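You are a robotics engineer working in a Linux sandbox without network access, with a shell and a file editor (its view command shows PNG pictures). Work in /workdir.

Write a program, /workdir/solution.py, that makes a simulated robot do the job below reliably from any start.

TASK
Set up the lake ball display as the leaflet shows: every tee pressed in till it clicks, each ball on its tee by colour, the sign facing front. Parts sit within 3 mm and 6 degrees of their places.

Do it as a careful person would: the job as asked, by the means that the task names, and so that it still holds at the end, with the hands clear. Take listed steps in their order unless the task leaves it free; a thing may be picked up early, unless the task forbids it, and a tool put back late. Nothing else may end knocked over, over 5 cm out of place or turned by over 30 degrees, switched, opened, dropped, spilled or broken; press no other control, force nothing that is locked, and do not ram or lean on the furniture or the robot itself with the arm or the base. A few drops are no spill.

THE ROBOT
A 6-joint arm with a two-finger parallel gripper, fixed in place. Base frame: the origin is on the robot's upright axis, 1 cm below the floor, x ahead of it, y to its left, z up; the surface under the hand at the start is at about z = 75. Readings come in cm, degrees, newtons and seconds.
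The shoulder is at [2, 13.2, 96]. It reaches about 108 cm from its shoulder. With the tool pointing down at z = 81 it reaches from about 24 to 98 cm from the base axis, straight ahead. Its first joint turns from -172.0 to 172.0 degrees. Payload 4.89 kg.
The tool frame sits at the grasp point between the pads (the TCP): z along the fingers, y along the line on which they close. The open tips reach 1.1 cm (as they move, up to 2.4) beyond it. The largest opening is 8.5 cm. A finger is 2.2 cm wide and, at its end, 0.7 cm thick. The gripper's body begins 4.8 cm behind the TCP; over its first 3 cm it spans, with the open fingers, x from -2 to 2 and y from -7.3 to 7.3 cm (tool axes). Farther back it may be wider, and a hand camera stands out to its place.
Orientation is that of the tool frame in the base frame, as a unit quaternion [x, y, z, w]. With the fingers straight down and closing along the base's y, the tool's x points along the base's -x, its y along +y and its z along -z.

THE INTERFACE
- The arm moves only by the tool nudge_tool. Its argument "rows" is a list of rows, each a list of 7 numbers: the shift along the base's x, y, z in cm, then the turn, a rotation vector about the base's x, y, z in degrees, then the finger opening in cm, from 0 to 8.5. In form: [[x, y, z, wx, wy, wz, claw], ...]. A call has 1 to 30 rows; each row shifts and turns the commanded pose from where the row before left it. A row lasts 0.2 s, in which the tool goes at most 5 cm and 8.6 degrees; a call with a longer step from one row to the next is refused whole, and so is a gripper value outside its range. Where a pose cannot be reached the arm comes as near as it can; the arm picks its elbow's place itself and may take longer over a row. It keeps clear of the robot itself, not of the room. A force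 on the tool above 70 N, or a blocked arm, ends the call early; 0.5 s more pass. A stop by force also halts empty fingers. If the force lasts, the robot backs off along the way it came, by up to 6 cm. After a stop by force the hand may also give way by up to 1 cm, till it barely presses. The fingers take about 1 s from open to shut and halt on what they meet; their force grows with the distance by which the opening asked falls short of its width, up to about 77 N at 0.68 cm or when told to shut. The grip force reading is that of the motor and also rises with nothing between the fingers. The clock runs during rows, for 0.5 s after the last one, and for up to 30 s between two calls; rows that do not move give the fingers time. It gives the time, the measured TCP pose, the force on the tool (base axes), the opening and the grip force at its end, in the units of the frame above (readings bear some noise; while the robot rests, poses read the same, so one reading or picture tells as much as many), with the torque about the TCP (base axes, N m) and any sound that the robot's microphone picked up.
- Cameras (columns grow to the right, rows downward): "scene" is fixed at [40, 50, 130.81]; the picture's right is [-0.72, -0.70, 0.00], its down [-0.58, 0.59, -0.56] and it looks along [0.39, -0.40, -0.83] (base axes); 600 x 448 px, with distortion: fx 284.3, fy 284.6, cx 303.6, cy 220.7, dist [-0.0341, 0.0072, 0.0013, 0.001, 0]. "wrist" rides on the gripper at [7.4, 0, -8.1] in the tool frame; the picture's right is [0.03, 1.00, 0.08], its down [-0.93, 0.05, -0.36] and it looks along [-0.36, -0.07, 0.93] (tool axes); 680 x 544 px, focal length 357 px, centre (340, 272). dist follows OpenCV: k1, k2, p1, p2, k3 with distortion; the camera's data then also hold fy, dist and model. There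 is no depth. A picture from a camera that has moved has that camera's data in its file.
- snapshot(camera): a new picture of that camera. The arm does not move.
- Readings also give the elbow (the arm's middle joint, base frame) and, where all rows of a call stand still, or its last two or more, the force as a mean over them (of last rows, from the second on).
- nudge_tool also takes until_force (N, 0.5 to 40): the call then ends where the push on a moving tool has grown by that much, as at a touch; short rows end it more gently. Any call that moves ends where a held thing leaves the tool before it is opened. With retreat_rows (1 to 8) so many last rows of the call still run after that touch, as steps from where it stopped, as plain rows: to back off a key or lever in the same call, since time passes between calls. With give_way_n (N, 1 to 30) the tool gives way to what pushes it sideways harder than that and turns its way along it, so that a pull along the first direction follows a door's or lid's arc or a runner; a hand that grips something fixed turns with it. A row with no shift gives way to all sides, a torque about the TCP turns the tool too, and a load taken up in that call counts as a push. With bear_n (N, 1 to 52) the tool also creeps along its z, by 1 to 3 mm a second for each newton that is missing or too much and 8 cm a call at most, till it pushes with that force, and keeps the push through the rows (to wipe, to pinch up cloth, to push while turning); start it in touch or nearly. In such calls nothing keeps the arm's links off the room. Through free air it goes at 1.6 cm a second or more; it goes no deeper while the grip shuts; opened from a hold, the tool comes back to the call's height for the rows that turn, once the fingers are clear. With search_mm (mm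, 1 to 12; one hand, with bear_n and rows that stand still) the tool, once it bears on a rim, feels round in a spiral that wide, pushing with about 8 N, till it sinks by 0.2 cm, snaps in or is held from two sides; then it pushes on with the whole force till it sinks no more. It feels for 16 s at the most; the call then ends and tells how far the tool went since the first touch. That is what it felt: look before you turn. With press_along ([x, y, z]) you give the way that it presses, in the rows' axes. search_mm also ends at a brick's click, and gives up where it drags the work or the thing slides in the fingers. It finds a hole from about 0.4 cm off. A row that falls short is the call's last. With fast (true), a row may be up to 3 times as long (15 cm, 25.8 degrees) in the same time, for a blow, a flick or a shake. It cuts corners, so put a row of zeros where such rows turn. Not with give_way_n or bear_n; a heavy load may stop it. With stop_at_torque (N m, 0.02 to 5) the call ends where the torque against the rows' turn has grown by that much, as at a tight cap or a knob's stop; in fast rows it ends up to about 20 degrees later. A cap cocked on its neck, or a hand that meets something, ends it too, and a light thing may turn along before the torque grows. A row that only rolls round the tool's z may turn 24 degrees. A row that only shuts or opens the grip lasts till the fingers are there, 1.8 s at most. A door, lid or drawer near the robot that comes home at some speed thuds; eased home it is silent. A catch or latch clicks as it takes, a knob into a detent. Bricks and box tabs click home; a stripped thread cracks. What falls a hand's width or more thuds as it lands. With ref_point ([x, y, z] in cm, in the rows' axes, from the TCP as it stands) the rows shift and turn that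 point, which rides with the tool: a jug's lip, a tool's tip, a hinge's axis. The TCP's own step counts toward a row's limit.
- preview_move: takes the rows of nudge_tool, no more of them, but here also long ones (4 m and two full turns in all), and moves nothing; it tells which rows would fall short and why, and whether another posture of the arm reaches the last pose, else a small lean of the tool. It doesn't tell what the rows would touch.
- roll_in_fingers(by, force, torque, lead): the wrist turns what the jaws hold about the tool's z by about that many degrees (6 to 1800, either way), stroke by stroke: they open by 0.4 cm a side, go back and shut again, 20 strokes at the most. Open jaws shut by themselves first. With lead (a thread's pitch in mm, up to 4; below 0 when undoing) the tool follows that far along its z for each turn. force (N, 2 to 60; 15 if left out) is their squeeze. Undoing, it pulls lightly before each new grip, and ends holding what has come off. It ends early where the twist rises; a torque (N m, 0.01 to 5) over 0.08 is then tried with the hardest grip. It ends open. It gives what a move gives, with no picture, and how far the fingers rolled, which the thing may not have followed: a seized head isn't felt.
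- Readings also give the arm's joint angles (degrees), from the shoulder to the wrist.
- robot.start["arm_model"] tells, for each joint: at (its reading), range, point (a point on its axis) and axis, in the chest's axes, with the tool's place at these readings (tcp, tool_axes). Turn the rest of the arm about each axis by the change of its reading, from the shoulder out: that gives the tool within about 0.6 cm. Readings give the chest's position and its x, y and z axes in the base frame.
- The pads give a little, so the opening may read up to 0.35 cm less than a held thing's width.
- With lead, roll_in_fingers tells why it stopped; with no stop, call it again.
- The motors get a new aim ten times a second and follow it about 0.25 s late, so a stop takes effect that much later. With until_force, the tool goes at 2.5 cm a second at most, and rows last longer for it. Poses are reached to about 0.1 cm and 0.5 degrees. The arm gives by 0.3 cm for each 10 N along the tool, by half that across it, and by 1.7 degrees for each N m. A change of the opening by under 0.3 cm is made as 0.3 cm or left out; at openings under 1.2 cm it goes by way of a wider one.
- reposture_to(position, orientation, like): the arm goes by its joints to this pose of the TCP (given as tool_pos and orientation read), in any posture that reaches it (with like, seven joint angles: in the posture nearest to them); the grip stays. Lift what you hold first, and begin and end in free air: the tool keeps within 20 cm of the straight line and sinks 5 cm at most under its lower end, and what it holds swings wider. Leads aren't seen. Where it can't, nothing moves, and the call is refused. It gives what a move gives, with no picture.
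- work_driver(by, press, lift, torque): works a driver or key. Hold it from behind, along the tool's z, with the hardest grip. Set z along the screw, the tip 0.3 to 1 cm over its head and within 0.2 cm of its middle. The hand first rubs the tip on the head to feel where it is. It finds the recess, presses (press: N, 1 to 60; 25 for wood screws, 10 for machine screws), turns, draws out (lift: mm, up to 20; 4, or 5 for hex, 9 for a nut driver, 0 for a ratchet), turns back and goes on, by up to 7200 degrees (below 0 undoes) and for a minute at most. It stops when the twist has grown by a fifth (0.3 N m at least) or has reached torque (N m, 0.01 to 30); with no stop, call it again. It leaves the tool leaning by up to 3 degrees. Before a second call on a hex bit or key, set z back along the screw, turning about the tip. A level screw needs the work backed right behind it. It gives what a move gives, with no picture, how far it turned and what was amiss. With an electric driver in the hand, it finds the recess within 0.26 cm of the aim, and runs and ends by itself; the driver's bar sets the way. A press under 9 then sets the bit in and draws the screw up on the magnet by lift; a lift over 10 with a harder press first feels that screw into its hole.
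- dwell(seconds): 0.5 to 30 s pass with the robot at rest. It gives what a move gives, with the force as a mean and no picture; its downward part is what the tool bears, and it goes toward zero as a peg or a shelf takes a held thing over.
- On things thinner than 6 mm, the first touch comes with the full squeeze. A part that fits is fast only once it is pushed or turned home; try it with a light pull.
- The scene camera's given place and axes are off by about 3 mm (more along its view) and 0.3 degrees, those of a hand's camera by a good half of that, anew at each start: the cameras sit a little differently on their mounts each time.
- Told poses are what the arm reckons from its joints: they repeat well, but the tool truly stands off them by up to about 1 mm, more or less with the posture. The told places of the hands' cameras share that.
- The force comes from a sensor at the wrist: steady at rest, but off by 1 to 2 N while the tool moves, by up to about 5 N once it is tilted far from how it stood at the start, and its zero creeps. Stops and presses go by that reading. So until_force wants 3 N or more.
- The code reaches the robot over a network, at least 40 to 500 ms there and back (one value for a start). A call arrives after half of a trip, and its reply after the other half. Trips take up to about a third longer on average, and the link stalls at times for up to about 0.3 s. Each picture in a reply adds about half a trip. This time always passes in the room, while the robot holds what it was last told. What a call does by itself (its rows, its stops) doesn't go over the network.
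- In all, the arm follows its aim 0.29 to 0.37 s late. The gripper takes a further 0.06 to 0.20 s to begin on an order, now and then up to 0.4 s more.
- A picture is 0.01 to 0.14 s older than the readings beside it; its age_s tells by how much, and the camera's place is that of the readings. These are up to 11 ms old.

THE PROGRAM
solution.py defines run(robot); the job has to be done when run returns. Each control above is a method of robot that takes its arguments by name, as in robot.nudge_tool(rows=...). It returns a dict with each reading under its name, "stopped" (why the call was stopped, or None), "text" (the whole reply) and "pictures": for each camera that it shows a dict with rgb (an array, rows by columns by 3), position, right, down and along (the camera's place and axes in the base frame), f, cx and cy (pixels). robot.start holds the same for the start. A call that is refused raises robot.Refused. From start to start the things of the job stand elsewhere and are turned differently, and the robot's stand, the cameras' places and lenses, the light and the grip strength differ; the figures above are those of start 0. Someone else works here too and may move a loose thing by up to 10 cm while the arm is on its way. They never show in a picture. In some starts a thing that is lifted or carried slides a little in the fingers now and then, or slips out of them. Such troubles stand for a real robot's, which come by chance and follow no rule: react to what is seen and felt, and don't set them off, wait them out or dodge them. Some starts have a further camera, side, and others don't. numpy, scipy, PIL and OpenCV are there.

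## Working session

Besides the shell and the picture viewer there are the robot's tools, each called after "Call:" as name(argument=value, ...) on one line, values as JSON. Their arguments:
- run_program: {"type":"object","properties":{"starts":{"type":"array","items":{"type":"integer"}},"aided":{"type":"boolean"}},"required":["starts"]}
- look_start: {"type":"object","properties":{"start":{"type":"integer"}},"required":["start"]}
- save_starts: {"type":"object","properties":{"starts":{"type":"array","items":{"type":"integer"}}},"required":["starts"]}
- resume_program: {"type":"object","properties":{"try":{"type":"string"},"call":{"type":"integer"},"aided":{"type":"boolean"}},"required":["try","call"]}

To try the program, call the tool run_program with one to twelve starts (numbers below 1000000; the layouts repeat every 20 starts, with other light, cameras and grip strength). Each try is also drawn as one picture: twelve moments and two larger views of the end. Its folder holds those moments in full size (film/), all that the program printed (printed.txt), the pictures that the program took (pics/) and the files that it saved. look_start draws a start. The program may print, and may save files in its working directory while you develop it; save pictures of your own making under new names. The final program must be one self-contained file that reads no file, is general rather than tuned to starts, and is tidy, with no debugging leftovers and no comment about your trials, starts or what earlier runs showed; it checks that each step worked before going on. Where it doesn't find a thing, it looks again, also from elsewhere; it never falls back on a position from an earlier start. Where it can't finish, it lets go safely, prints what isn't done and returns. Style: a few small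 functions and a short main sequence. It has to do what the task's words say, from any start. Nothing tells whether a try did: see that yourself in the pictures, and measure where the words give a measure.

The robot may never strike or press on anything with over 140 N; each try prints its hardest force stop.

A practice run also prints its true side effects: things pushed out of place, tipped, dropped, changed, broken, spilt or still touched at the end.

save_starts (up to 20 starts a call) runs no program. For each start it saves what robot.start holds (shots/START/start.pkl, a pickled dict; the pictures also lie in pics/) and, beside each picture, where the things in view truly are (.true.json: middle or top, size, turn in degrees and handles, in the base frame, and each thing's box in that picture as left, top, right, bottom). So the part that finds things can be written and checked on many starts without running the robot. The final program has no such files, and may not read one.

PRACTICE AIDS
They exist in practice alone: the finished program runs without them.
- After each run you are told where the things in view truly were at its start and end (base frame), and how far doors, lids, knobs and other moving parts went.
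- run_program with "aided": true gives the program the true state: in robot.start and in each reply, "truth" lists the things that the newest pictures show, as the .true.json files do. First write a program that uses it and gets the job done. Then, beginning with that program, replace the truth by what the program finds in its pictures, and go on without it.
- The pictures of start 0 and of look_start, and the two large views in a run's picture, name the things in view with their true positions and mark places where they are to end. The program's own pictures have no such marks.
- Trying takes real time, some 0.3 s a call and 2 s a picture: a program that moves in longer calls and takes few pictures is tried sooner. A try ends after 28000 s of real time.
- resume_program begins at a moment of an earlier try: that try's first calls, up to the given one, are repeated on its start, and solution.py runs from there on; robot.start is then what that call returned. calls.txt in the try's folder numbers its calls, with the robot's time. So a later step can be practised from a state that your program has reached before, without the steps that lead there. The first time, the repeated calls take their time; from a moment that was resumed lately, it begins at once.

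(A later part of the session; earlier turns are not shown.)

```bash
    drawn = np.asarray(points) * (1, 1, 0) * PLAN_SIZE[0] / SIZES["base"][0]
    return leaflet.points(drawn + (*PLAN_MIDDLE, 0))


def find_leaflet(views, table):
    """The leaflet, known by its plan: a green field with six balls, on white paper."""
    height = table + 0.3 + (LEAFLET_SIZE[1] / 2 + PLAN_MIDDLE[1]) * np.sin(np.radians(LEAFLET_SLOPE))
    field = square_edge(np.zeros(3), 11.5 * X, 9.9 * Y)[:, 0]
    paper = square_edge(np.zeros(3), 15 * X, 11.7 * Y)[:, 0]
    guesses = []
    for view in views:
        for pixel in blob_middles(likeness(view.rgb, "green") * view.free > 0.5, 400):
            for angle in range(-130, -49, 10):
                pose = shift(*view.cast(pixel, height)) @ turn(Z * angle) @ turn(X * LEAFLET_SLOPE)
                leaflet = Thing("leaflet", pose @ shift(-PLAN_MIDDLE[0], -PLAN_MIDDLE[1], 0), size=LEAFLET_SIZE)
                if view.sees(plan_points(leaflet, paper)).all():
                    shares = [mean_likeness([view], plan_points(leaflet, points), "green")
                              for points in (field, paper, seats("ball"))]
                    guesses.append((shares[0] - shares[1] - shares[2], leaflet))
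    for score, leaflet in sorted(guesses, key=lambda guess: -guess[0])[:6]:
        middle = plan_points(leaflet, [(0, 0, 0)])[0]
        leaflet.pose, quality = measure(leaflet, clearest(views, middle), (1, 1, 0.2, 0, 0, 8), 1, shift(*middle))
        if score > 0.3 and quality > 0.6:
            return leaflet
    raise Setback("the leaflet is not to be seen")


def ball_colour(rgb):
    red, green, blue = np.log(np.median(rgb, axis=0) + 8)
    return "orange" if red - green > 0.35 else "yellow" if green - blue > 0.5 else "white"


def read_colours(leaflet, views):
    """The colour that the plan shows on each tee."""
    spot = lattice((-0.7, 0, 0.7), (-0.7, 0, 0.7), [0])
    spots = [plan_points(leaflet, seat + spot) for seat in seats("ball")]
    whole = [view for view in views if view.sees(np.vstack(spots)).all()]
    if not whole:
        raise Setback("the leaflet's plan is hidden")
    view = min(whole, key=lambda view: norm(view.eye - spots[0][0]))
    return [ball_colour(view.colours(points)) for points in spots]


def find_parts(kind, colour, views, table, scale):
    """The loose parts of a kind that the views show."""
    size = np.array(SIZES[kind]) * scale
    paint, top, depth, length, width, attitude = {
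        "long step": ("green", size[2], size[2] / 2, size[0], size[1], np.eye(4)),
        "tall step": ("green", size[2], size[2] / 2, size[0], size[1], np.eye(4)),
        "post": ("white", size[0], size[0] / 2, size[2], size[0], frame((0, 0, 0), X, Y)),
        "sign": ("slate", 3 * size[1], size[1] / 2, size[0], size[2], turn(X * -90)),
        "ball": (colour, 0.67 * size[0], 0, 0.75 * size[0], 0.75 * size[0], np.eye(4)),
        "tee": ("pink", 0.6 * size[2], 0, 0.9, 0.9, np.eye(4)),
    }[kind]
    parts = []
    for pose in find_patches(views, paint, table + top, length, width):
        part = Thing(kind, pose @ shift(0, 0, -depth) @ attitude, scale, colour=colour)
        near, quality = clearest(views, part.middle, 2), 1
        if near and kind != "tee":
            part.pose, quality = measure(part, near, (1, 1, 0.3, 0, 0, 0 if kind == "ball" else 8), 1)
        if near and quality > 0.55 and all(other.distance(part.middle) > 0 for other in parts):
            parts.append(part)
    return parts


def tee_likeness(tee, views):
    """How pink the views are along a tee, less how pink they are around it."""
    axis = tee.points(np.outer(np.linspace(-0.4, 1.9, 8), Z))
    score = mean_likeness(views, axis, "pink")
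    for view in views:
        points, _, outward = np.moveaxis(outline(tee, apply(inv(tee.pose), [view.eye])[0], False), 1, 0)
        inner, outer = (mean_likeness([view], tee.points(points + way * outward), "pink") for way in (-0.12, 0.2))
        score += (inner - outer) / len(views)
    return score / 2


def crossings(first, second, table):
    """The points near the table at which two views both show something pink."""
    rays = [view.rays(blob_middles(likeness(view.rgb, "pink") * view.free > 0.5, 60)) for view in (first, second)]
    for one, other in product(*rays):
        lengths = np.linalg.lstsq(np.column_stack([one, -other]), second.eye - first.eye, rcond=None)[0]
        ends = first.eye + lengths[0] * one, second.eye + lengths[1] * other
        if norm(ends[0] - ends[1]) < 0.5 and 0 < ends[0][2] - table < 10:
            yield np.mean(ends, axis=0)


def find_tees(views, table, scale):
    """The tees that close views from different sides show, standing or lying."""
    matches = []
    for point in (point for pair in zip(views, views[1:]) for point in crossings(*pair, table)):
        poses = [shift(*point) @ shift(0, 0, -0.8)]
        poses += [frame(point, heading(angle), Z) @ shift(0, 0, -0.5) for angle in range(0, 360, 15)]
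        tee = max((Thing("tee", pose, scale) for pose in poses), key=lambda guess: tee_likeness(guess, views))
        tee.pose, quality = measure(tee, views, (0.3, 0.3, 0.3, 8, 8, 0), 0.2, tee.pose)
        matches.append((min(quality, tee_likeness(tee, views)), tee))
    tees = []
    for score, tee in sorted(matches, key=lambda match: -match[0]):
        if score > 0.55 and all(norm(tee.middle - other.middle) > 1 for other in tees):
            tees.append(tee)
    return tees


def slot_contrast(post, views):
    """How much darker than the shaft the place of the post's slot looks."""
    contrasts = [0]
    for view, side in product(views, (-1, 1)):
        slot, shaft = (post.points(lattice([side * post.size[0] / 2], (-0.1, 0, 0.1), np.linspace(low, low + 1.2, 6)))
                       for low in (5.5, 3.6))
        if side * unit(view.eye - slot[0]) @ post.pose[:3, 0] > 0.3 and view.sees(np.vstack([slot, shaft])).all():
            contrasts.append(np.log(view.colours(shaft)[:, 2].mean() / view.colours(slot)[:, 2].mean()))
    return max(contrasts)


def title_contrast(sign, views):
    """How much white lettering lies where the sign's title belongs."""
    title = sign.points(lattice(np.linspace(-7.3, 7.3, 120), [-sign.size[1] / 2], np.linspace(0.4, 1.6, 5)))
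    seen = [view.colours(title)[view.sees(title), 2] for view in views]
    return max([0] + [np.abs(blue[5:] - blue[:-5]).mean() / 40 for blue in seen if len(blue) == len(title)])


def orient(part, views):
    """Turns a post's or the sign's pose the way round that the views show. Tells whether they do."""
    if part.kind == "post":
        contrast, turns = slot_contrast, [turn(Y * end) @ turn(Z * roll) for end in (0, 180) for roll in (0, 90)]
    else:
        contrast, turns = title_contrast, [np.eye(4), turn(Y * 180)]
    scores = np.array([contrast(Thing(part.kind, part.pose @ way, part.scale), views) for way in turns])
    part.pose = part.pose @ turns[scores.argmax()]
    second, best = np.sort(scores)[-2:]
    return best > 0.15 and best > 1.7 * second


def find_holders(views, near, table, height):
    """Boxes around the wooden holders (rack, tray, rest) close to a point."""
    wood = cv2.morphologyEx((colour_map(views, "wood", table + height) > 0.6).astype(np.uint8),
                            cv2.MORPH_OPEN, np.ones((3, 3), np.uint8))
    boxes = []
    for contour in cv2.findContours(wood, cv2.RETR_EXTERNAL, cv2.CHAIN_APPROX_SIMPLE)[0]:
        cell, sides, angle = cv2.minAreaRect(contour)
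        box = Thing("holder", shift(*map_points(cell, table + height / 2)) @ turn(Z * angle),
                    size=(*(np.array(sides) + 1) * CELL, height))
        if box.size.max() < 16 and box.distance(near) < 12:
            boxes.append(box)
    return boxes


E
cat > tv.py <<'E'
import sys,glob,pickle,time
exec(open('src/1_geometry.py').read()+open('src/2_vision.py').read())
np.set_printoptions(suppress=True,precision=2,linewidth=200)
def draw(view,things,held=False,k=1):
    im=np.ascontiguousarray((view.rgb*(0.6+0.4*view.free[...,None])).clip(0,255).astype(np.uint8)[...,::-1]); im=cv2.resize(im,None,fx=k,fy=k,interpolation=cv2.INTER_CUBIC)
    for t in things:
        P=t.points(outline(t,apply(inv(t.pose@zoom(t.scale)),[view.eye])[0],held)[:,0])
        if t.kind=='leaflet': P=np.vstack([P,t.points(square_edge(np.zeros(3),X*21,Y*14.85)[:,0]),plan_points(t,seats('ball'))])
        for u in view.project(P): cv2.circle(im,tuple(int(a) for a in ((u+.5)*k).clip(-9999,9999)),1 if k>1 or t.kind=='leaflet' else 0,(255,0,0) if t.kind=='tee' else (0,0,255),-1)
    return im
if __name__=='__main__':
  out=[]
  for R in sys.argv[1:]:
    import json
    T=pickle.load(open(R+'/truth.pkl','rb')); print('==',R)
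    s0=pickle.load(open(R+'/s4.pkl','rb'))['pictures']['wrist']
    mount=inv(shift(*(heading(10)*68+[6,0,120]))@turn(Z*10)@turn(Y*180))@camera_pose(s0)
    err=np.eye(4)
    def V(n):
        p=pickle.load(open(f'{R}/{n}.pkl','rb'))['pictures']['wrist']; return View(p,err,camera_pose(p)@inv(mount),8.5)
    def rep(name,ps):
        for p in ps:
            t=min([t for t in T if name in t['name']],key=lambda t:norm(p.middle-t['centre'])); e=p.middle-t['centre']
            if norm(e)>.2: print('  ',name,p.colour,p.middle,e,p.pose[:3,2] if name=='tee' else '')
        return len(ps)
    t0=time.time(); S=[V('s%d'%i) for i in range(6)]; base=find_base(S,74.2)
    err=calibrate(base,[V('base%d'%i) for i in range(3)]); table=base.middle[2]-base.half[2]; tb=[t for t in T if t['name']=='display base'][0]
    print('base',base.middle[:2]-tb['centre'][:2],round(wrap(bearing(base.pose[:3,0])-tb['yaw']),1),round(base.scale*26-tb['size'][0],2),round(table-tb['foot_top_z'][0],2),err[:3,3],turn_between(np.eye(4),err))
    S=[V('s%d'%i) for i in range(6)]; L=find_leaflet(S,table); print('leaf',L.middle,round(bearing(L.pose[:3,0])),read_colours(L,S))
    for v in S: v.cover(L.corners())
    A=[base,L]; n=[]
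    for k,c in (('long step',None),('tall step',None),('post',None),('sign',None),('ball','orange'),('ball','yellow'),('ball','white'),('tee',None)):
        ps=find_parts(k,c,S,table,base.scale); A+=ps; n.append(rep(k if k!='sign' else 'price',ps) if k!='tee' else len(ps))
    tees=find_tees([V('tees0'),V('tees1')],table,base.scale); print(n,rep('tee',tees),round(time.time()-t0,1))
    for p in A:
        if p.kind=='post':
            v=min([V('post0'),V('post1')],key=lambda v:norm(v.tool[:3,3]-p.middle)); p.pose,q=measure(p,[v],ON_TABLE,.5); print('  post',round(q,2),orient(p,[v]),p.pose[:3,2],p.pose[2,0].round(2),round(slot_contrast(p,[v]),2))
        if p.kind=='sign':
            v=V('sign'); p.pose,q=measure(p,[v],ON_TABLE,.5); print('  sign',round(q,2),orient(p,[v]),round(wrap(bearing(p.pose[:3,0])-[t for t in T if 'price' in t['name']][0]['yaw']),1),title_contrast(p,[v]),title_contrast(Thing('sign',p.pose@turn(Y*180),p.scale),[v])); H=find_holders([v],p.middle,table,1.15)
    out.append(np.hstack([draw(S[4],A),draw(V('tees1'),tees+find_holders([V('tees0'),V('tees1')],tees[0].middle,table,1.8)),draw(V('sign'),A+H)]))
  cv2.imwrite('v/a.png',np.vstack(out[:2]))
E
python3 tv.py runs/008_start{111,109,103,104,112,113}
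```

```text
== runs/008_start111
base [0.09 0.07] -0.3 -0.21 0.53 [0.18 0.08 0.06] [ 0.02  0.02 -0.02]
leaf [88.86 -0.8  88.12] -90 ['orange', 'yellow', 'yellow', 'white', 'white', 'white']
   long step None [ 73.15 -18.89  75.57] [0.25 0.01 0.07] 
   tall step None [ 63.08 -22.69  76.75] [ 0.18 -0.09  0.15] 
   tall step None [ 73.11 -22.75  74.84] [10.21 -0.15 -1.76] 
   post None [ 67.23 -42.03  75.72] [0.13 0.07 0.52] 
   post None [ 73.36 -35.63  75.76] [-0.04  0.07  0.56] 
   post None [ 53.38 -21.62  75.61] [-20.02  14.08   0.41] 
   price None [ 52.52 -21.59  75.93] [0.32 0.01 0.03] 
   ball white [76.15 38.02 77.48] [0.15 0.12 0.18] 
   ball white [68.04 42.65 77.4 ] [0.14 0.15 0.1 ] 
   tee None [58.69 35.39 77.34] [-0.01  0.09  0.54] [-0.02 -0.    1.  ]
   tee None [54.44 35.42 77.34] [0.04 0.02 0.54] [-0.01  0.    1.  ]
   tee None [58.65 31.33 77.35] [-0.05 -3.97  0.55] [-0.03  0.01  1.  ]
   tee None [58.64 27.26 77.31] [4.34 0.06 0.51] [-0.04  0.02  1.  ]
   tee None [54.38 27.29 77.3 ] [0.08 0.09 0.5 ] [-0.02  0.02  1.  ]
   tee None [48.65 37.99 75.33] [ 0.05 -0.01  0.33] [ 0.06 -1.    0.02]
[1, 2, 3, 1, 0, 0, 3, 5] 6 7.2
  post 0.92 True [-0.9   0.44  0.  ] 0.0 0.21
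  post 0.92 False [-0.94  0.33  0.  ] 0.0 0.0
  post 0.0 False [0.27 0.96 0.  ] 0.0 0
  sign 0.84 True 0.3 0.955619 0.2719722
== runs/008_start109
base [-0.02  0.08] -0.2 -0.02 0.3 [ 0.18 -0.14 -0.07] [ 0.08 -0.06 -0.09]
leaf [99.96 16.62 87.71] -93 ['orange', 'yellow', 'yellow', 'white', 'white', 'white']
   tall step None [ 68.34 -13.    74.13] [-13.76  -0.    -1.87] 
   post None [50.31  0.24 75.04] [-7.19 18.24  0.44] 
   post None [97.16 63.87 74.91] [39.66 81.87  0.31] 
   price None [123.11   1.34  75.64] [71.81  1.24  0.34] 
   ball orange [83.85 49.84 76.9 ] [-0.05  0.14  0.2 ] 
   ball yellow [81.97 36.85 76.91] [-0.03  0.15  0.21] 
   ball yellow [76.73 44.22 76.94] [-0.07  0.12  0.24] 
   ball white [75.8 37.8 76.9] [-0.1  0.1  0.2] 
   ball white [77.66 50.74 76.9 ] [-0.04  0.14  0.2 ] 
   ball white [82.89 43.33 76.92] [-0.11  0.13  0.22] 
   tee None [64.14 51.23 76.48] [-0.06  0.13  0.28] [0.03 0.06 1.  ]
   tee None [66.4  42.74 76.48] [-1.9  -3.56  0.28] [-0.02  0.    1.  ]
   tee None [62.6  44.77 76.51] [-0.    0.07  0.31] [-0.  0.  1.]
   tee None [68.34 46.36 76.48] [0.04 0.06 0.28] [-0.02 -0.    1.  ]
   tee None [60.67 41.13 76.46] [0.07 0.03 0.26] [-0.01  0.02  1.  ]
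   tee None [64.46 39.11 76.45] [ 3.86 -1.99  0.25] [-0.01  0.    1.  ]
[1, 2, 4, 2, 1, 2, 3, 6] 6 6.6
  post 1.0 True [-0.97  0.24  0.  ] 0.0 0.33
  post 1.0 True [-0.93  0.38  0.  ] 0.0 0.52
  post 0.56 True [-0.4  -0.92  0.  ] 0.0 0.32
  post 0.0 False [-0.44  0.9   0.  ] 0.0 0
  sign 0.99 True 0.2 0.8741045 0.19509831
  sign 0.0 False -50.1 0 0
== runs/008_start103
base [ 0.07 -0.01] -0.1 -0.08 0.3 [0.   0.14 0.06] [-0.13  0.03  0.02]
leaf [90.89 33.75 88.52] -68 ['orange', 'yellow', 'yellow', 'white', 'white', 'white']
   tall step None [84.84  2.65 75.05] [16.14  8.55 -1.85] 
   tall step None [80.45 -3.61 75.02] [11.75  2.29 -1.88] 
   post None [ 52.44 -11.56  75.99] [-26.26   4.84   0.39] 
   post None [101.44  15.56  75.92] [22.74 31.96  0.32] 
   price None [ 54.89 -10.15  76.37] [0.09 0.05 0.17] 
   ball yellow [70.7  45.1  77.83] [0.   0.   0.23] 
   ball yellow [61.97 46.87 77.83] [-0.03  0.07  0.23] 
   ball white [65.63 41.59 77.81] [0.03 0.09 0.21] 
   ball white [67.05 50.37 77.84] [-0.05  0.07  0.24] 
   ball white [58.33 52.18 77.79] [0.03 0.08 0.19] 
   tee None [45.34 38.13 77.44] [0.04 0.03 0.24] [-0.01  0.01  1.  ]
   tee None [43.13 41.52 77.48] [0.03 0.02 0.28] [-0.01 -0.    1.  ]
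   tee None [44.48 47.22 77.47] [0.08 0.02 0.27] [-0.02 -0.01  1.  ]
   tee None [46.69 43.83 77.46] [ 2.29 -3.37  0.26] [-0.02 -0.01  1.  ]
   tee None [48.9  40.44 77.43] [3.6  2.34 0.23] [-0.03 -0.    1.  ]
   tee None [40.92 44.91 77.48] [0.02 0.01 0.28] [-0. -0.  1.]
[1, 3, 4, 1, 1, 2, 3, 6] 6 7.1
  post 1.0 False [-0.99 -0.11  0.  ] 0.0 0.12
  post 1.0 False [-0.94 -0.34  0.  ] 0.0 0.14
  post 0.0 False [0.65 0.76 0.  ] 0.0 0
  post 0.0 False [0.93 0.37 0.  ] 0.0 0
  sign 0.98 True 0.2 0.8553383 0.23158841
== runs/008_start104
base [-0.06  0.01] 0.4 0.01 0.23 [-0.1  -0.11 -0.09] [-0.25  0.08  0.03]
leaf [90.61 31.12 88.16] -90 ['orange', 'yellow', 'yellow', 'white', 'white', 'white']
   tall step None [87.46 -1.12 74.5 ] [ 11.96 -21.22  -1.9 ] 
   tall step None [80.16 -1.36 74.54] [  4.66 -21.46  -1.86] 
   post None [ 49.1  -10.36  74.78] [-22.2    3.14  -0.32] 
   ball white [67.81 47.4  77.23] [-0.09 -0.1   0.33] 
   ball white [72.39 55.4  77.26] [-0.01 -0.1   0.36] 
   ball white [64.42 60.12 77.22] [-0.08 -0.08  0.32] 
   tee None [44.66 47.6  76.8 ] [ 0.56 -3.9   0.2 ] [-0.02 -0.    1.  ]
   tee None [45.18 43.76 76.82] [3.98 0.56 0.22] [-0.02  0.    1.  ]
   tee None [41.15 43.2  76.82] [-0.05  0.    0.22] [-0.01  0.    1.  ]
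[1, 3, 3, 1, 0, 0, 3, 6] 6 7.1
  post 0.99 True [-1.   -0.01  0.  ] 0.0 0.43
  post 0.93 True [-0.99 -0.16  0.  ] 0.0 0.32
  post 0.0 False [0.25 0.97 0.  ] 0.0 0
  sign 1.0 True -0.2 0.8270389 0.16200814
== runs/008_start112
base [ 0.06 -0.03] 0.5 -0.07 0.27 [ 0.04 -0.12 -0.01] [0.03 0.07 0.02]
leaf [86.2  -2.3  88.46] -94 ['orange', 'yellow', 'yellow', 'white', 'white', 'white']
   long step None [73.91  6.18 75.95] [ 0.11 -0.02  0.25] 
   tall step None [73.25  9.77 75.15] [36.45 16.77 -1.55] 
   post None [ 39.97 -42.33  75.73] [ 0.17 -0.03  0.33] 
   post None [ 67.8  -28.32  75.74] [ 0.1  -0.02  0.34] 
   post None [114.07 -25.87  75.78] [46.37  2.43  0.38] 
   post None [123.08   2.12  75.81] [55.38 30.42  0.41] 
   post None [ 37.77 -24.37  75.6 ] [-2.03 17.93  0.2 ] 
   price None [ 37.79 -25.22  76.16] [ 0.19 -0.12  0.06] 
   ball yellow [65.29 17.53 77.77] [ 0.09 -0.07  0.47] 
   ball white [58.92 18.17 77.63] [ 0.12 -0.03  0.33] 
   tee None [43.66 30.97 77.2 ] [ 0.06 -0.03  0.3 ] [-0.02 -0.    1.  ]
   tee None [38.27 29.4  77.23] [ 0.07 -0.    0.33] [-0.  0.  1.]
   tee None [40.05 32.84 77.21] [0.05 0.04 0.31] [-0.01 -0.    1.  ]
   tee None [40.1  24.09 77.21] [-1.7  -3.41  0.31] [-0.01  0.01  1.  ]
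   tee None [41.88 27.54 77.23] [0.08 0.04 0.33] [-0.02  0.    1.  ]
   tee None [36.5  25.94 77.22] [0.1  0.04 0.32] [-0.    0.02  1.  ]
[1, 2, 5, 1, 0, 2, 3, 6] 6 6.9
  post 0.92 True [-0.79  0.61  0.  ] 0.0 0.34
  post 0.92 True [-0.77  0.63  0.  ] 0.0 0.36
  post 0.0 False [-1.    0.08  0.  ] 0.0 0
  post 0.0 False [0.08 1.   0.  ] 0.0 0
  post 0.0 False [-0.96  0.26  0.  ] 0.0 0
  sign 1.0 True -0.3 0.8448035 0.15246613
== runs/008_start113
base [-0.    0.02] 0.5 0.05 -0.11 [ 0.2  -0.24 -0.09] [-0.04  0.06  0.  ]
leaf [90.67 25.09 86.77] -78 ['orange', 'yellow', 'yellow', 'white', 'white', 'white']
   tall step None [ 79.38 -31.23  73.68] [ 12.38 -27.23  -1.62] 
   tall step None [ 72.68 -28.31  73.61] [  5.68 -24.31  -1.69] 
   post None [ 55.34 -11.76  74.01] [-11.46  -0.56   0.01] 
   price None [53.59 -9.55 74.37] [-0.01  0.15 -0.23] 
   tee None [45.2  38.86 75.43] [ 4.2   0.36 -0.07] [-0.02  0.01  1.  ]
   tee None [44.82 42.87 75.47] [ 0.32 -3.93 -0.03] [-0.02  0.    1.  ]
[1, 3, 3, 1, 1, 2, 3, 6] 6 7.1
  post 0.92 False [-0.95 -0.31  0.  ] 1.0 0.0
  post 0.92 True [-0.99  0.13  0.  ] 0.0 0.27
  post 0.48 True [ 0.35 -0.94  0.  ] 1.0 1.25
  sign 1.0 True 0.2 0.89356375 0.20946047
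```

View /workdir/v/a.png

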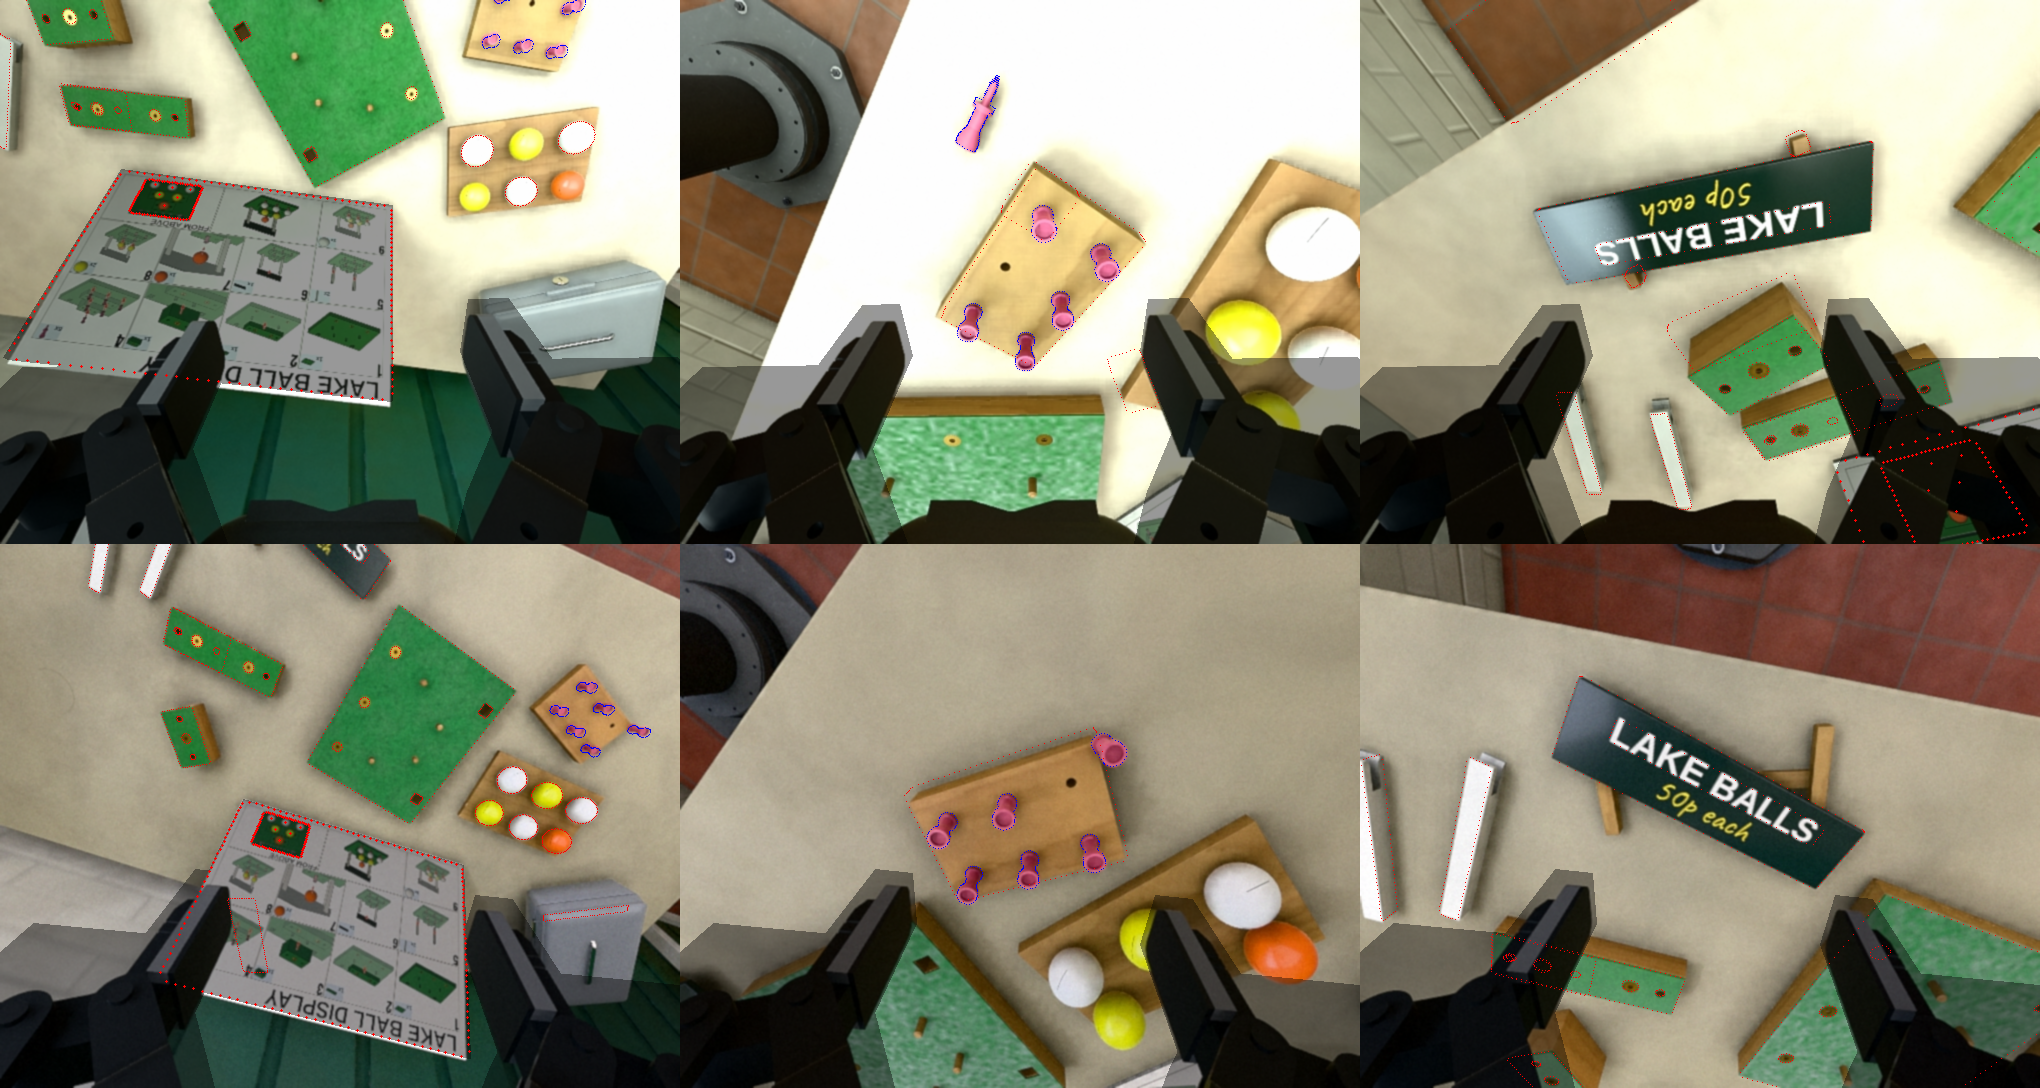

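```bash
cd /workdir && ls -la . src v runs | head -100 && cat src/1_geometry.py
```

```text
.:
total 76
drwxr-xr-x  8 agent agent 4096 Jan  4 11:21 .
drwxr-xr-x 22 root  root  4096 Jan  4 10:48 ..
-rw-r--r--  1 agent agent  280 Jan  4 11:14 fix0.npy
-rw-r--r--  1 agent agent  293 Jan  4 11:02 geo.py
-rw-r--r--  1 agent agent  482 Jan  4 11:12 kin0.py
-rw-r--r--  1 agent agent 2010 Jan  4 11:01 lib0.py
-rw-r--r--  1 agent agent 3663 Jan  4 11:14 meas.py
-rw-r--r--  1 agent agent 1752 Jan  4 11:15 meas2.py
-rw-r--r--  1 agent agent  696 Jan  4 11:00 mont.py
drwxr-xr-x  2 agent agent 4096 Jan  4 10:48 pics
drwxr-xr-x 13 agent agent 4096 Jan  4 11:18 runs
drwxr-xr-x 42 agent agent 4096 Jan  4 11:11 shots
-rw-r--r--  1 agent agent 4040 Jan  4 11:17 solution.py
drwxr-xr-x  2 agent agent 4096 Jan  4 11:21 src
drwxr-xr-x  3 agent agent 4096 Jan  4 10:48 start0
-rw-r--r--  1 agent agent  526 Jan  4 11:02 tile.py
-rw-r--r--  1 agent agent 3339 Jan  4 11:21 tv.py
drwxr-xr-x  2 agent agent 4096 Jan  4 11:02 v

runs:
total 52
drwxr-xr-x 13 agent agent 4096 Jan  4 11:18 .
drwxr-xr-x  8 agent agent 4096 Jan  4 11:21 ..
drwxr-xr-x  3 agent agent 4096 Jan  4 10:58 002_start1
drwxr-xr-x  4 agent agent 4096 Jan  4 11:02 003_start0
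drwxr-xr-x  4 agent agent 4096 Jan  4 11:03 004_start0
drwxr-xr-x  4 agent agent 4096 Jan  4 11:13 006_start0
drwxr-xr-x  4 agent agent 4096 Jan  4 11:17 007_start0
drwxr-xr-x  4 agent agent 4096 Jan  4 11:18 008_start103
drwxr-xr-x  4 agent agent 4096 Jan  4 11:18 008_start104
drwxr-xr-x  4 agent agent 4096 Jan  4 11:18 008_start109
drwxr-xr-x  4 agent agent 4096 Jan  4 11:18 008_start111
drwxr-xr-x  4 agent agent 4096 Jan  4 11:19 008_start112
drwxr-xr-x  4 agent agent 4096 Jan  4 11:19 008_start113

src:
total 44
drwxr-xr-x 2 agent agent  4096 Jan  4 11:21 .
drwxr-xr-x 8 agent agent  4096 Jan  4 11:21 ..
-rw-r--r-- 1 agent agent  5429 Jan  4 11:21 1_geometry.py
-rw-r--r-- 1 agent agent 25927 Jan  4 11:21 2_vision.py

v:
total 13532
drwxr-xr-x 2 agent agent    4096 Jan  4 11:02 .
drwxr-xr-x 8 agent agent    4096 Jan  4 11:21 ..
-rw-r--r-- 1 agent agent 2643870 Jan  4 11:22 a.png
-rw-r--r-- 1 agent agent 2884563 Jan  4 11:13 b.png
-rw-r--r-- 1 agent agent 2425676 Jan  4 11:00 m0.png
-rw-r--r-- 1 agent agent 2595323 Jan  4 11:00 m1.png
-rw-r--r-- 1 agent agent 2446868 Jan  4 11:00 m2.png
-rw-r--r-- 1 agent agent  838744 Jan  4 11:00 m3.png
"""Sets up the lake ball display in the leaflet's order: steps, tees, posts, sign, balls.

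Parts are found in pictures of the wrist camera and measured by matching their outlines.
Grips and paths are chosen with a model of the arm. Lengths are in cm, angles in degrees,
and a pose is a 4 x 4 matrix.
"""
from itertools import product

import cv2
import numpy as np
from numpy.linalg import inv, norm
from scipy.spatial.transform import Rotation

X, Y, Z = np.eye(3)

# The kit at full size; its true scale is measured on the base. A part's frame lies in the
# middle of its box, and the display's front is at -y.
SIZES = {
    "base": (26, 21, 2.3),
    "long step": (17, 5.2, 2.2),
    "tall step": (9, 5.2, 4.4),
    "tee": (1.3, 1.3, 4.1),
    "post": (1.6, 1.6, 15.5),
    "sign": (21, 0.6, 5.6),
    "ball": (4.27, 4.27, 4.27),
}
BUSHES = {
    "tall step": [(0, 0)],
    "long step": [(-4, 0), (4, 0)],
    "base": [(-8, -7.5), (0, -7.5), (8, -7.5)],
}
DOWEL_HOLES = {"tall step": [(-3, 0), (3, 0)], "long step": [(-6.8, 0), (6.8, 0)], "base": []}
STEP_ROWS = {"long step": -1.8, "tall step": 4.0}
SOCKETS = [(-8.5, 8.6), (8.5, 8.6)]
BUSH_RADIUS, DOWEL_HOLE_RADIUS, SOCKET_WIDTH = 0.75, 0.43, 1.66
# How far each part slides into or onto what holds it.
ENGAGEMENT = {"long step": 1.6, "tall step": 1.6, "tee": 1.5, "post": 1.8, "sign": 2.5, "ball": 0.06}
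# Height and radius along a tee, from its point to the rim of its cup.
TEE_PROFILE = np.array([(-2.05, 0.08), (-1.55, 0.24), (-0.56, 0.24), (-0.55, 0.6), (-0.25, 0.6),
                        (-0.24, 0.4), (0.95, 0.4), (1.65, 0.65), (2.05, 0.65)])

# The leaflet's card, and on it the middle and size of the plan "from above".
LEAFLET_SIZE, LEAFLET_SLOPE = (42, 29.7, 0.6), 62
PLAN_MIDDLE, PLAN_SIZE = (12.65, -10.4), (8.5, 6.87)


class Setback(Exception):
    """A step did not go as planned."""


def unit(vectors):
    return vectors / np.maximum(norm(vectors, axis=-1, keepdims=True), 1e-9)


def wrap(angle, low=-180):
    return (angle - low) % 360 + low


def shift(x, y, z):
    pose = np.eye(4)
    pose[:3, 3] = x, y, z
    return pose


def turn(vector):
    """The pose, or poses, turned by a rotation vector."""
    vector = np.asarray(vector, float)
    pose = np.tile(np.eye(4), vector.shape[:-1] + (1, 1))
    pose[..., :3, :3] = Rotation.from_rotvec(vector, degrees=True).as_matrix()
    return pose


def twist(change):
    return shift(*change[:3]) @ turn(change[3:6])


def zoom(scale):
    return np.diag([scale, scale, scale, 1.0])


def frame(origin, z_axis, x_hint):
    """The pose with this z axis whose x axis is nearest to the hint."""
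    z_axis = unit(z_axis)
    y_axis = unit(np.cross(z_axis, x_hint))
    pose = shift(*origin)
    pose[:3, :3] = np.column_stack([np.cross(y_axis, z_axis), y_axis, z_axis])
    return pose


def apply(pose, points):
    return np.asarray(points) @ np.swapaxes(pose[..., :3, :3], -1, -2) + pose[..., None, :3, 3]


def turn_between(start, end):
    return Rotation.from_matrix(end[:3, :3] @ start[:3, :3].T).as_rotvec(degrees=True)


def heading(angle):
    return np.array([np.cos(np.radians(angle)), np.sin(np.radians(angle)), 0])


def bearing(vector):
    return np.degrees(np.arctan2(vector[1], vector[0]))


def lattice(xs, ys, zs):
    return np.array(list(product(xs, ys, zs)), float)


class Thing:
    """A box in the room, with corners that may be rounded."""

    def __init__(self, kind, pose, scale=1.0, size=None, colour=None):
        self.kind, self.pose, self.scale, self.colour = kind, pose, scale, colour
        self.size = np.array(SIZES[kind] if size is None else size, float)

    @property
    def middle(self):
        return self.pose[:3, 3]

    @property
    def half(self):
        return self.size * self.scale / 2

    def points(self, full_size_points):
        return apply(self.pose @ zoom(self.scale), full_size_points)

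    def corners(self):
        return self.points(lattice(*[(-side / 2, side / 2) for side in self.size]))

    def distance(self, points):
        rounding = self.half[0] * {"ball": 1, "tee": 0.7}.get(self.kind, 0)
        over = np.abs((points - self.middle) @ self.pose[:3, :3]) - self.half + rounding
        return norm(np.maximum(over, 0), axis=-1) + np.minimum(over.max(-1), 0) - rounding

    def spheres(self):
        """Rows of x, y, z and radius that fill the thing, in its own frame."""
        radius = self.half[0] if self.kind == "ball" else min(self.half.min(), 1.0)
        middles = lattice(*[np.linspace(-side, side, int(np.ceil(1.6 * side)) + 1)
                            for side in self.half - radius])
        return np.column_stack([middles, np.full(len(middles), radius)])


def seats(kind):
    """Where the middles of the parts of a kind belong, in the frame of the full-size base."""
    deck = SIZES["base"][2] / 2
    if kind in STEP_ROWS:
        return np.array([(0, STEP_ROWS[kind], deck + SIZES[kind][2] / 2)])
    if kind == "tee":
        rims = [(seats(holder)[0] if holder in STEP_ROWS else np.zeros(3)) + (x, y, SIZES[holder][2] / 2)
                for holder in BUSHES for x, y in BUSHES[holder]]
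    elif kind == "post":
        rims = [(x, y, deck) for x, y in SOCKETS]
    elif kind == "sign":
        rims = [seats("post").mean(0) + Z * SIZES["post"][2] / 2]
    else:
        rims = seats("tee") + Z * SIZES["tee"][2] / 2
    return np.array(rims) + Z * (SIZES[kind][2] / 2 - ENGAGEMENT[kind])
```

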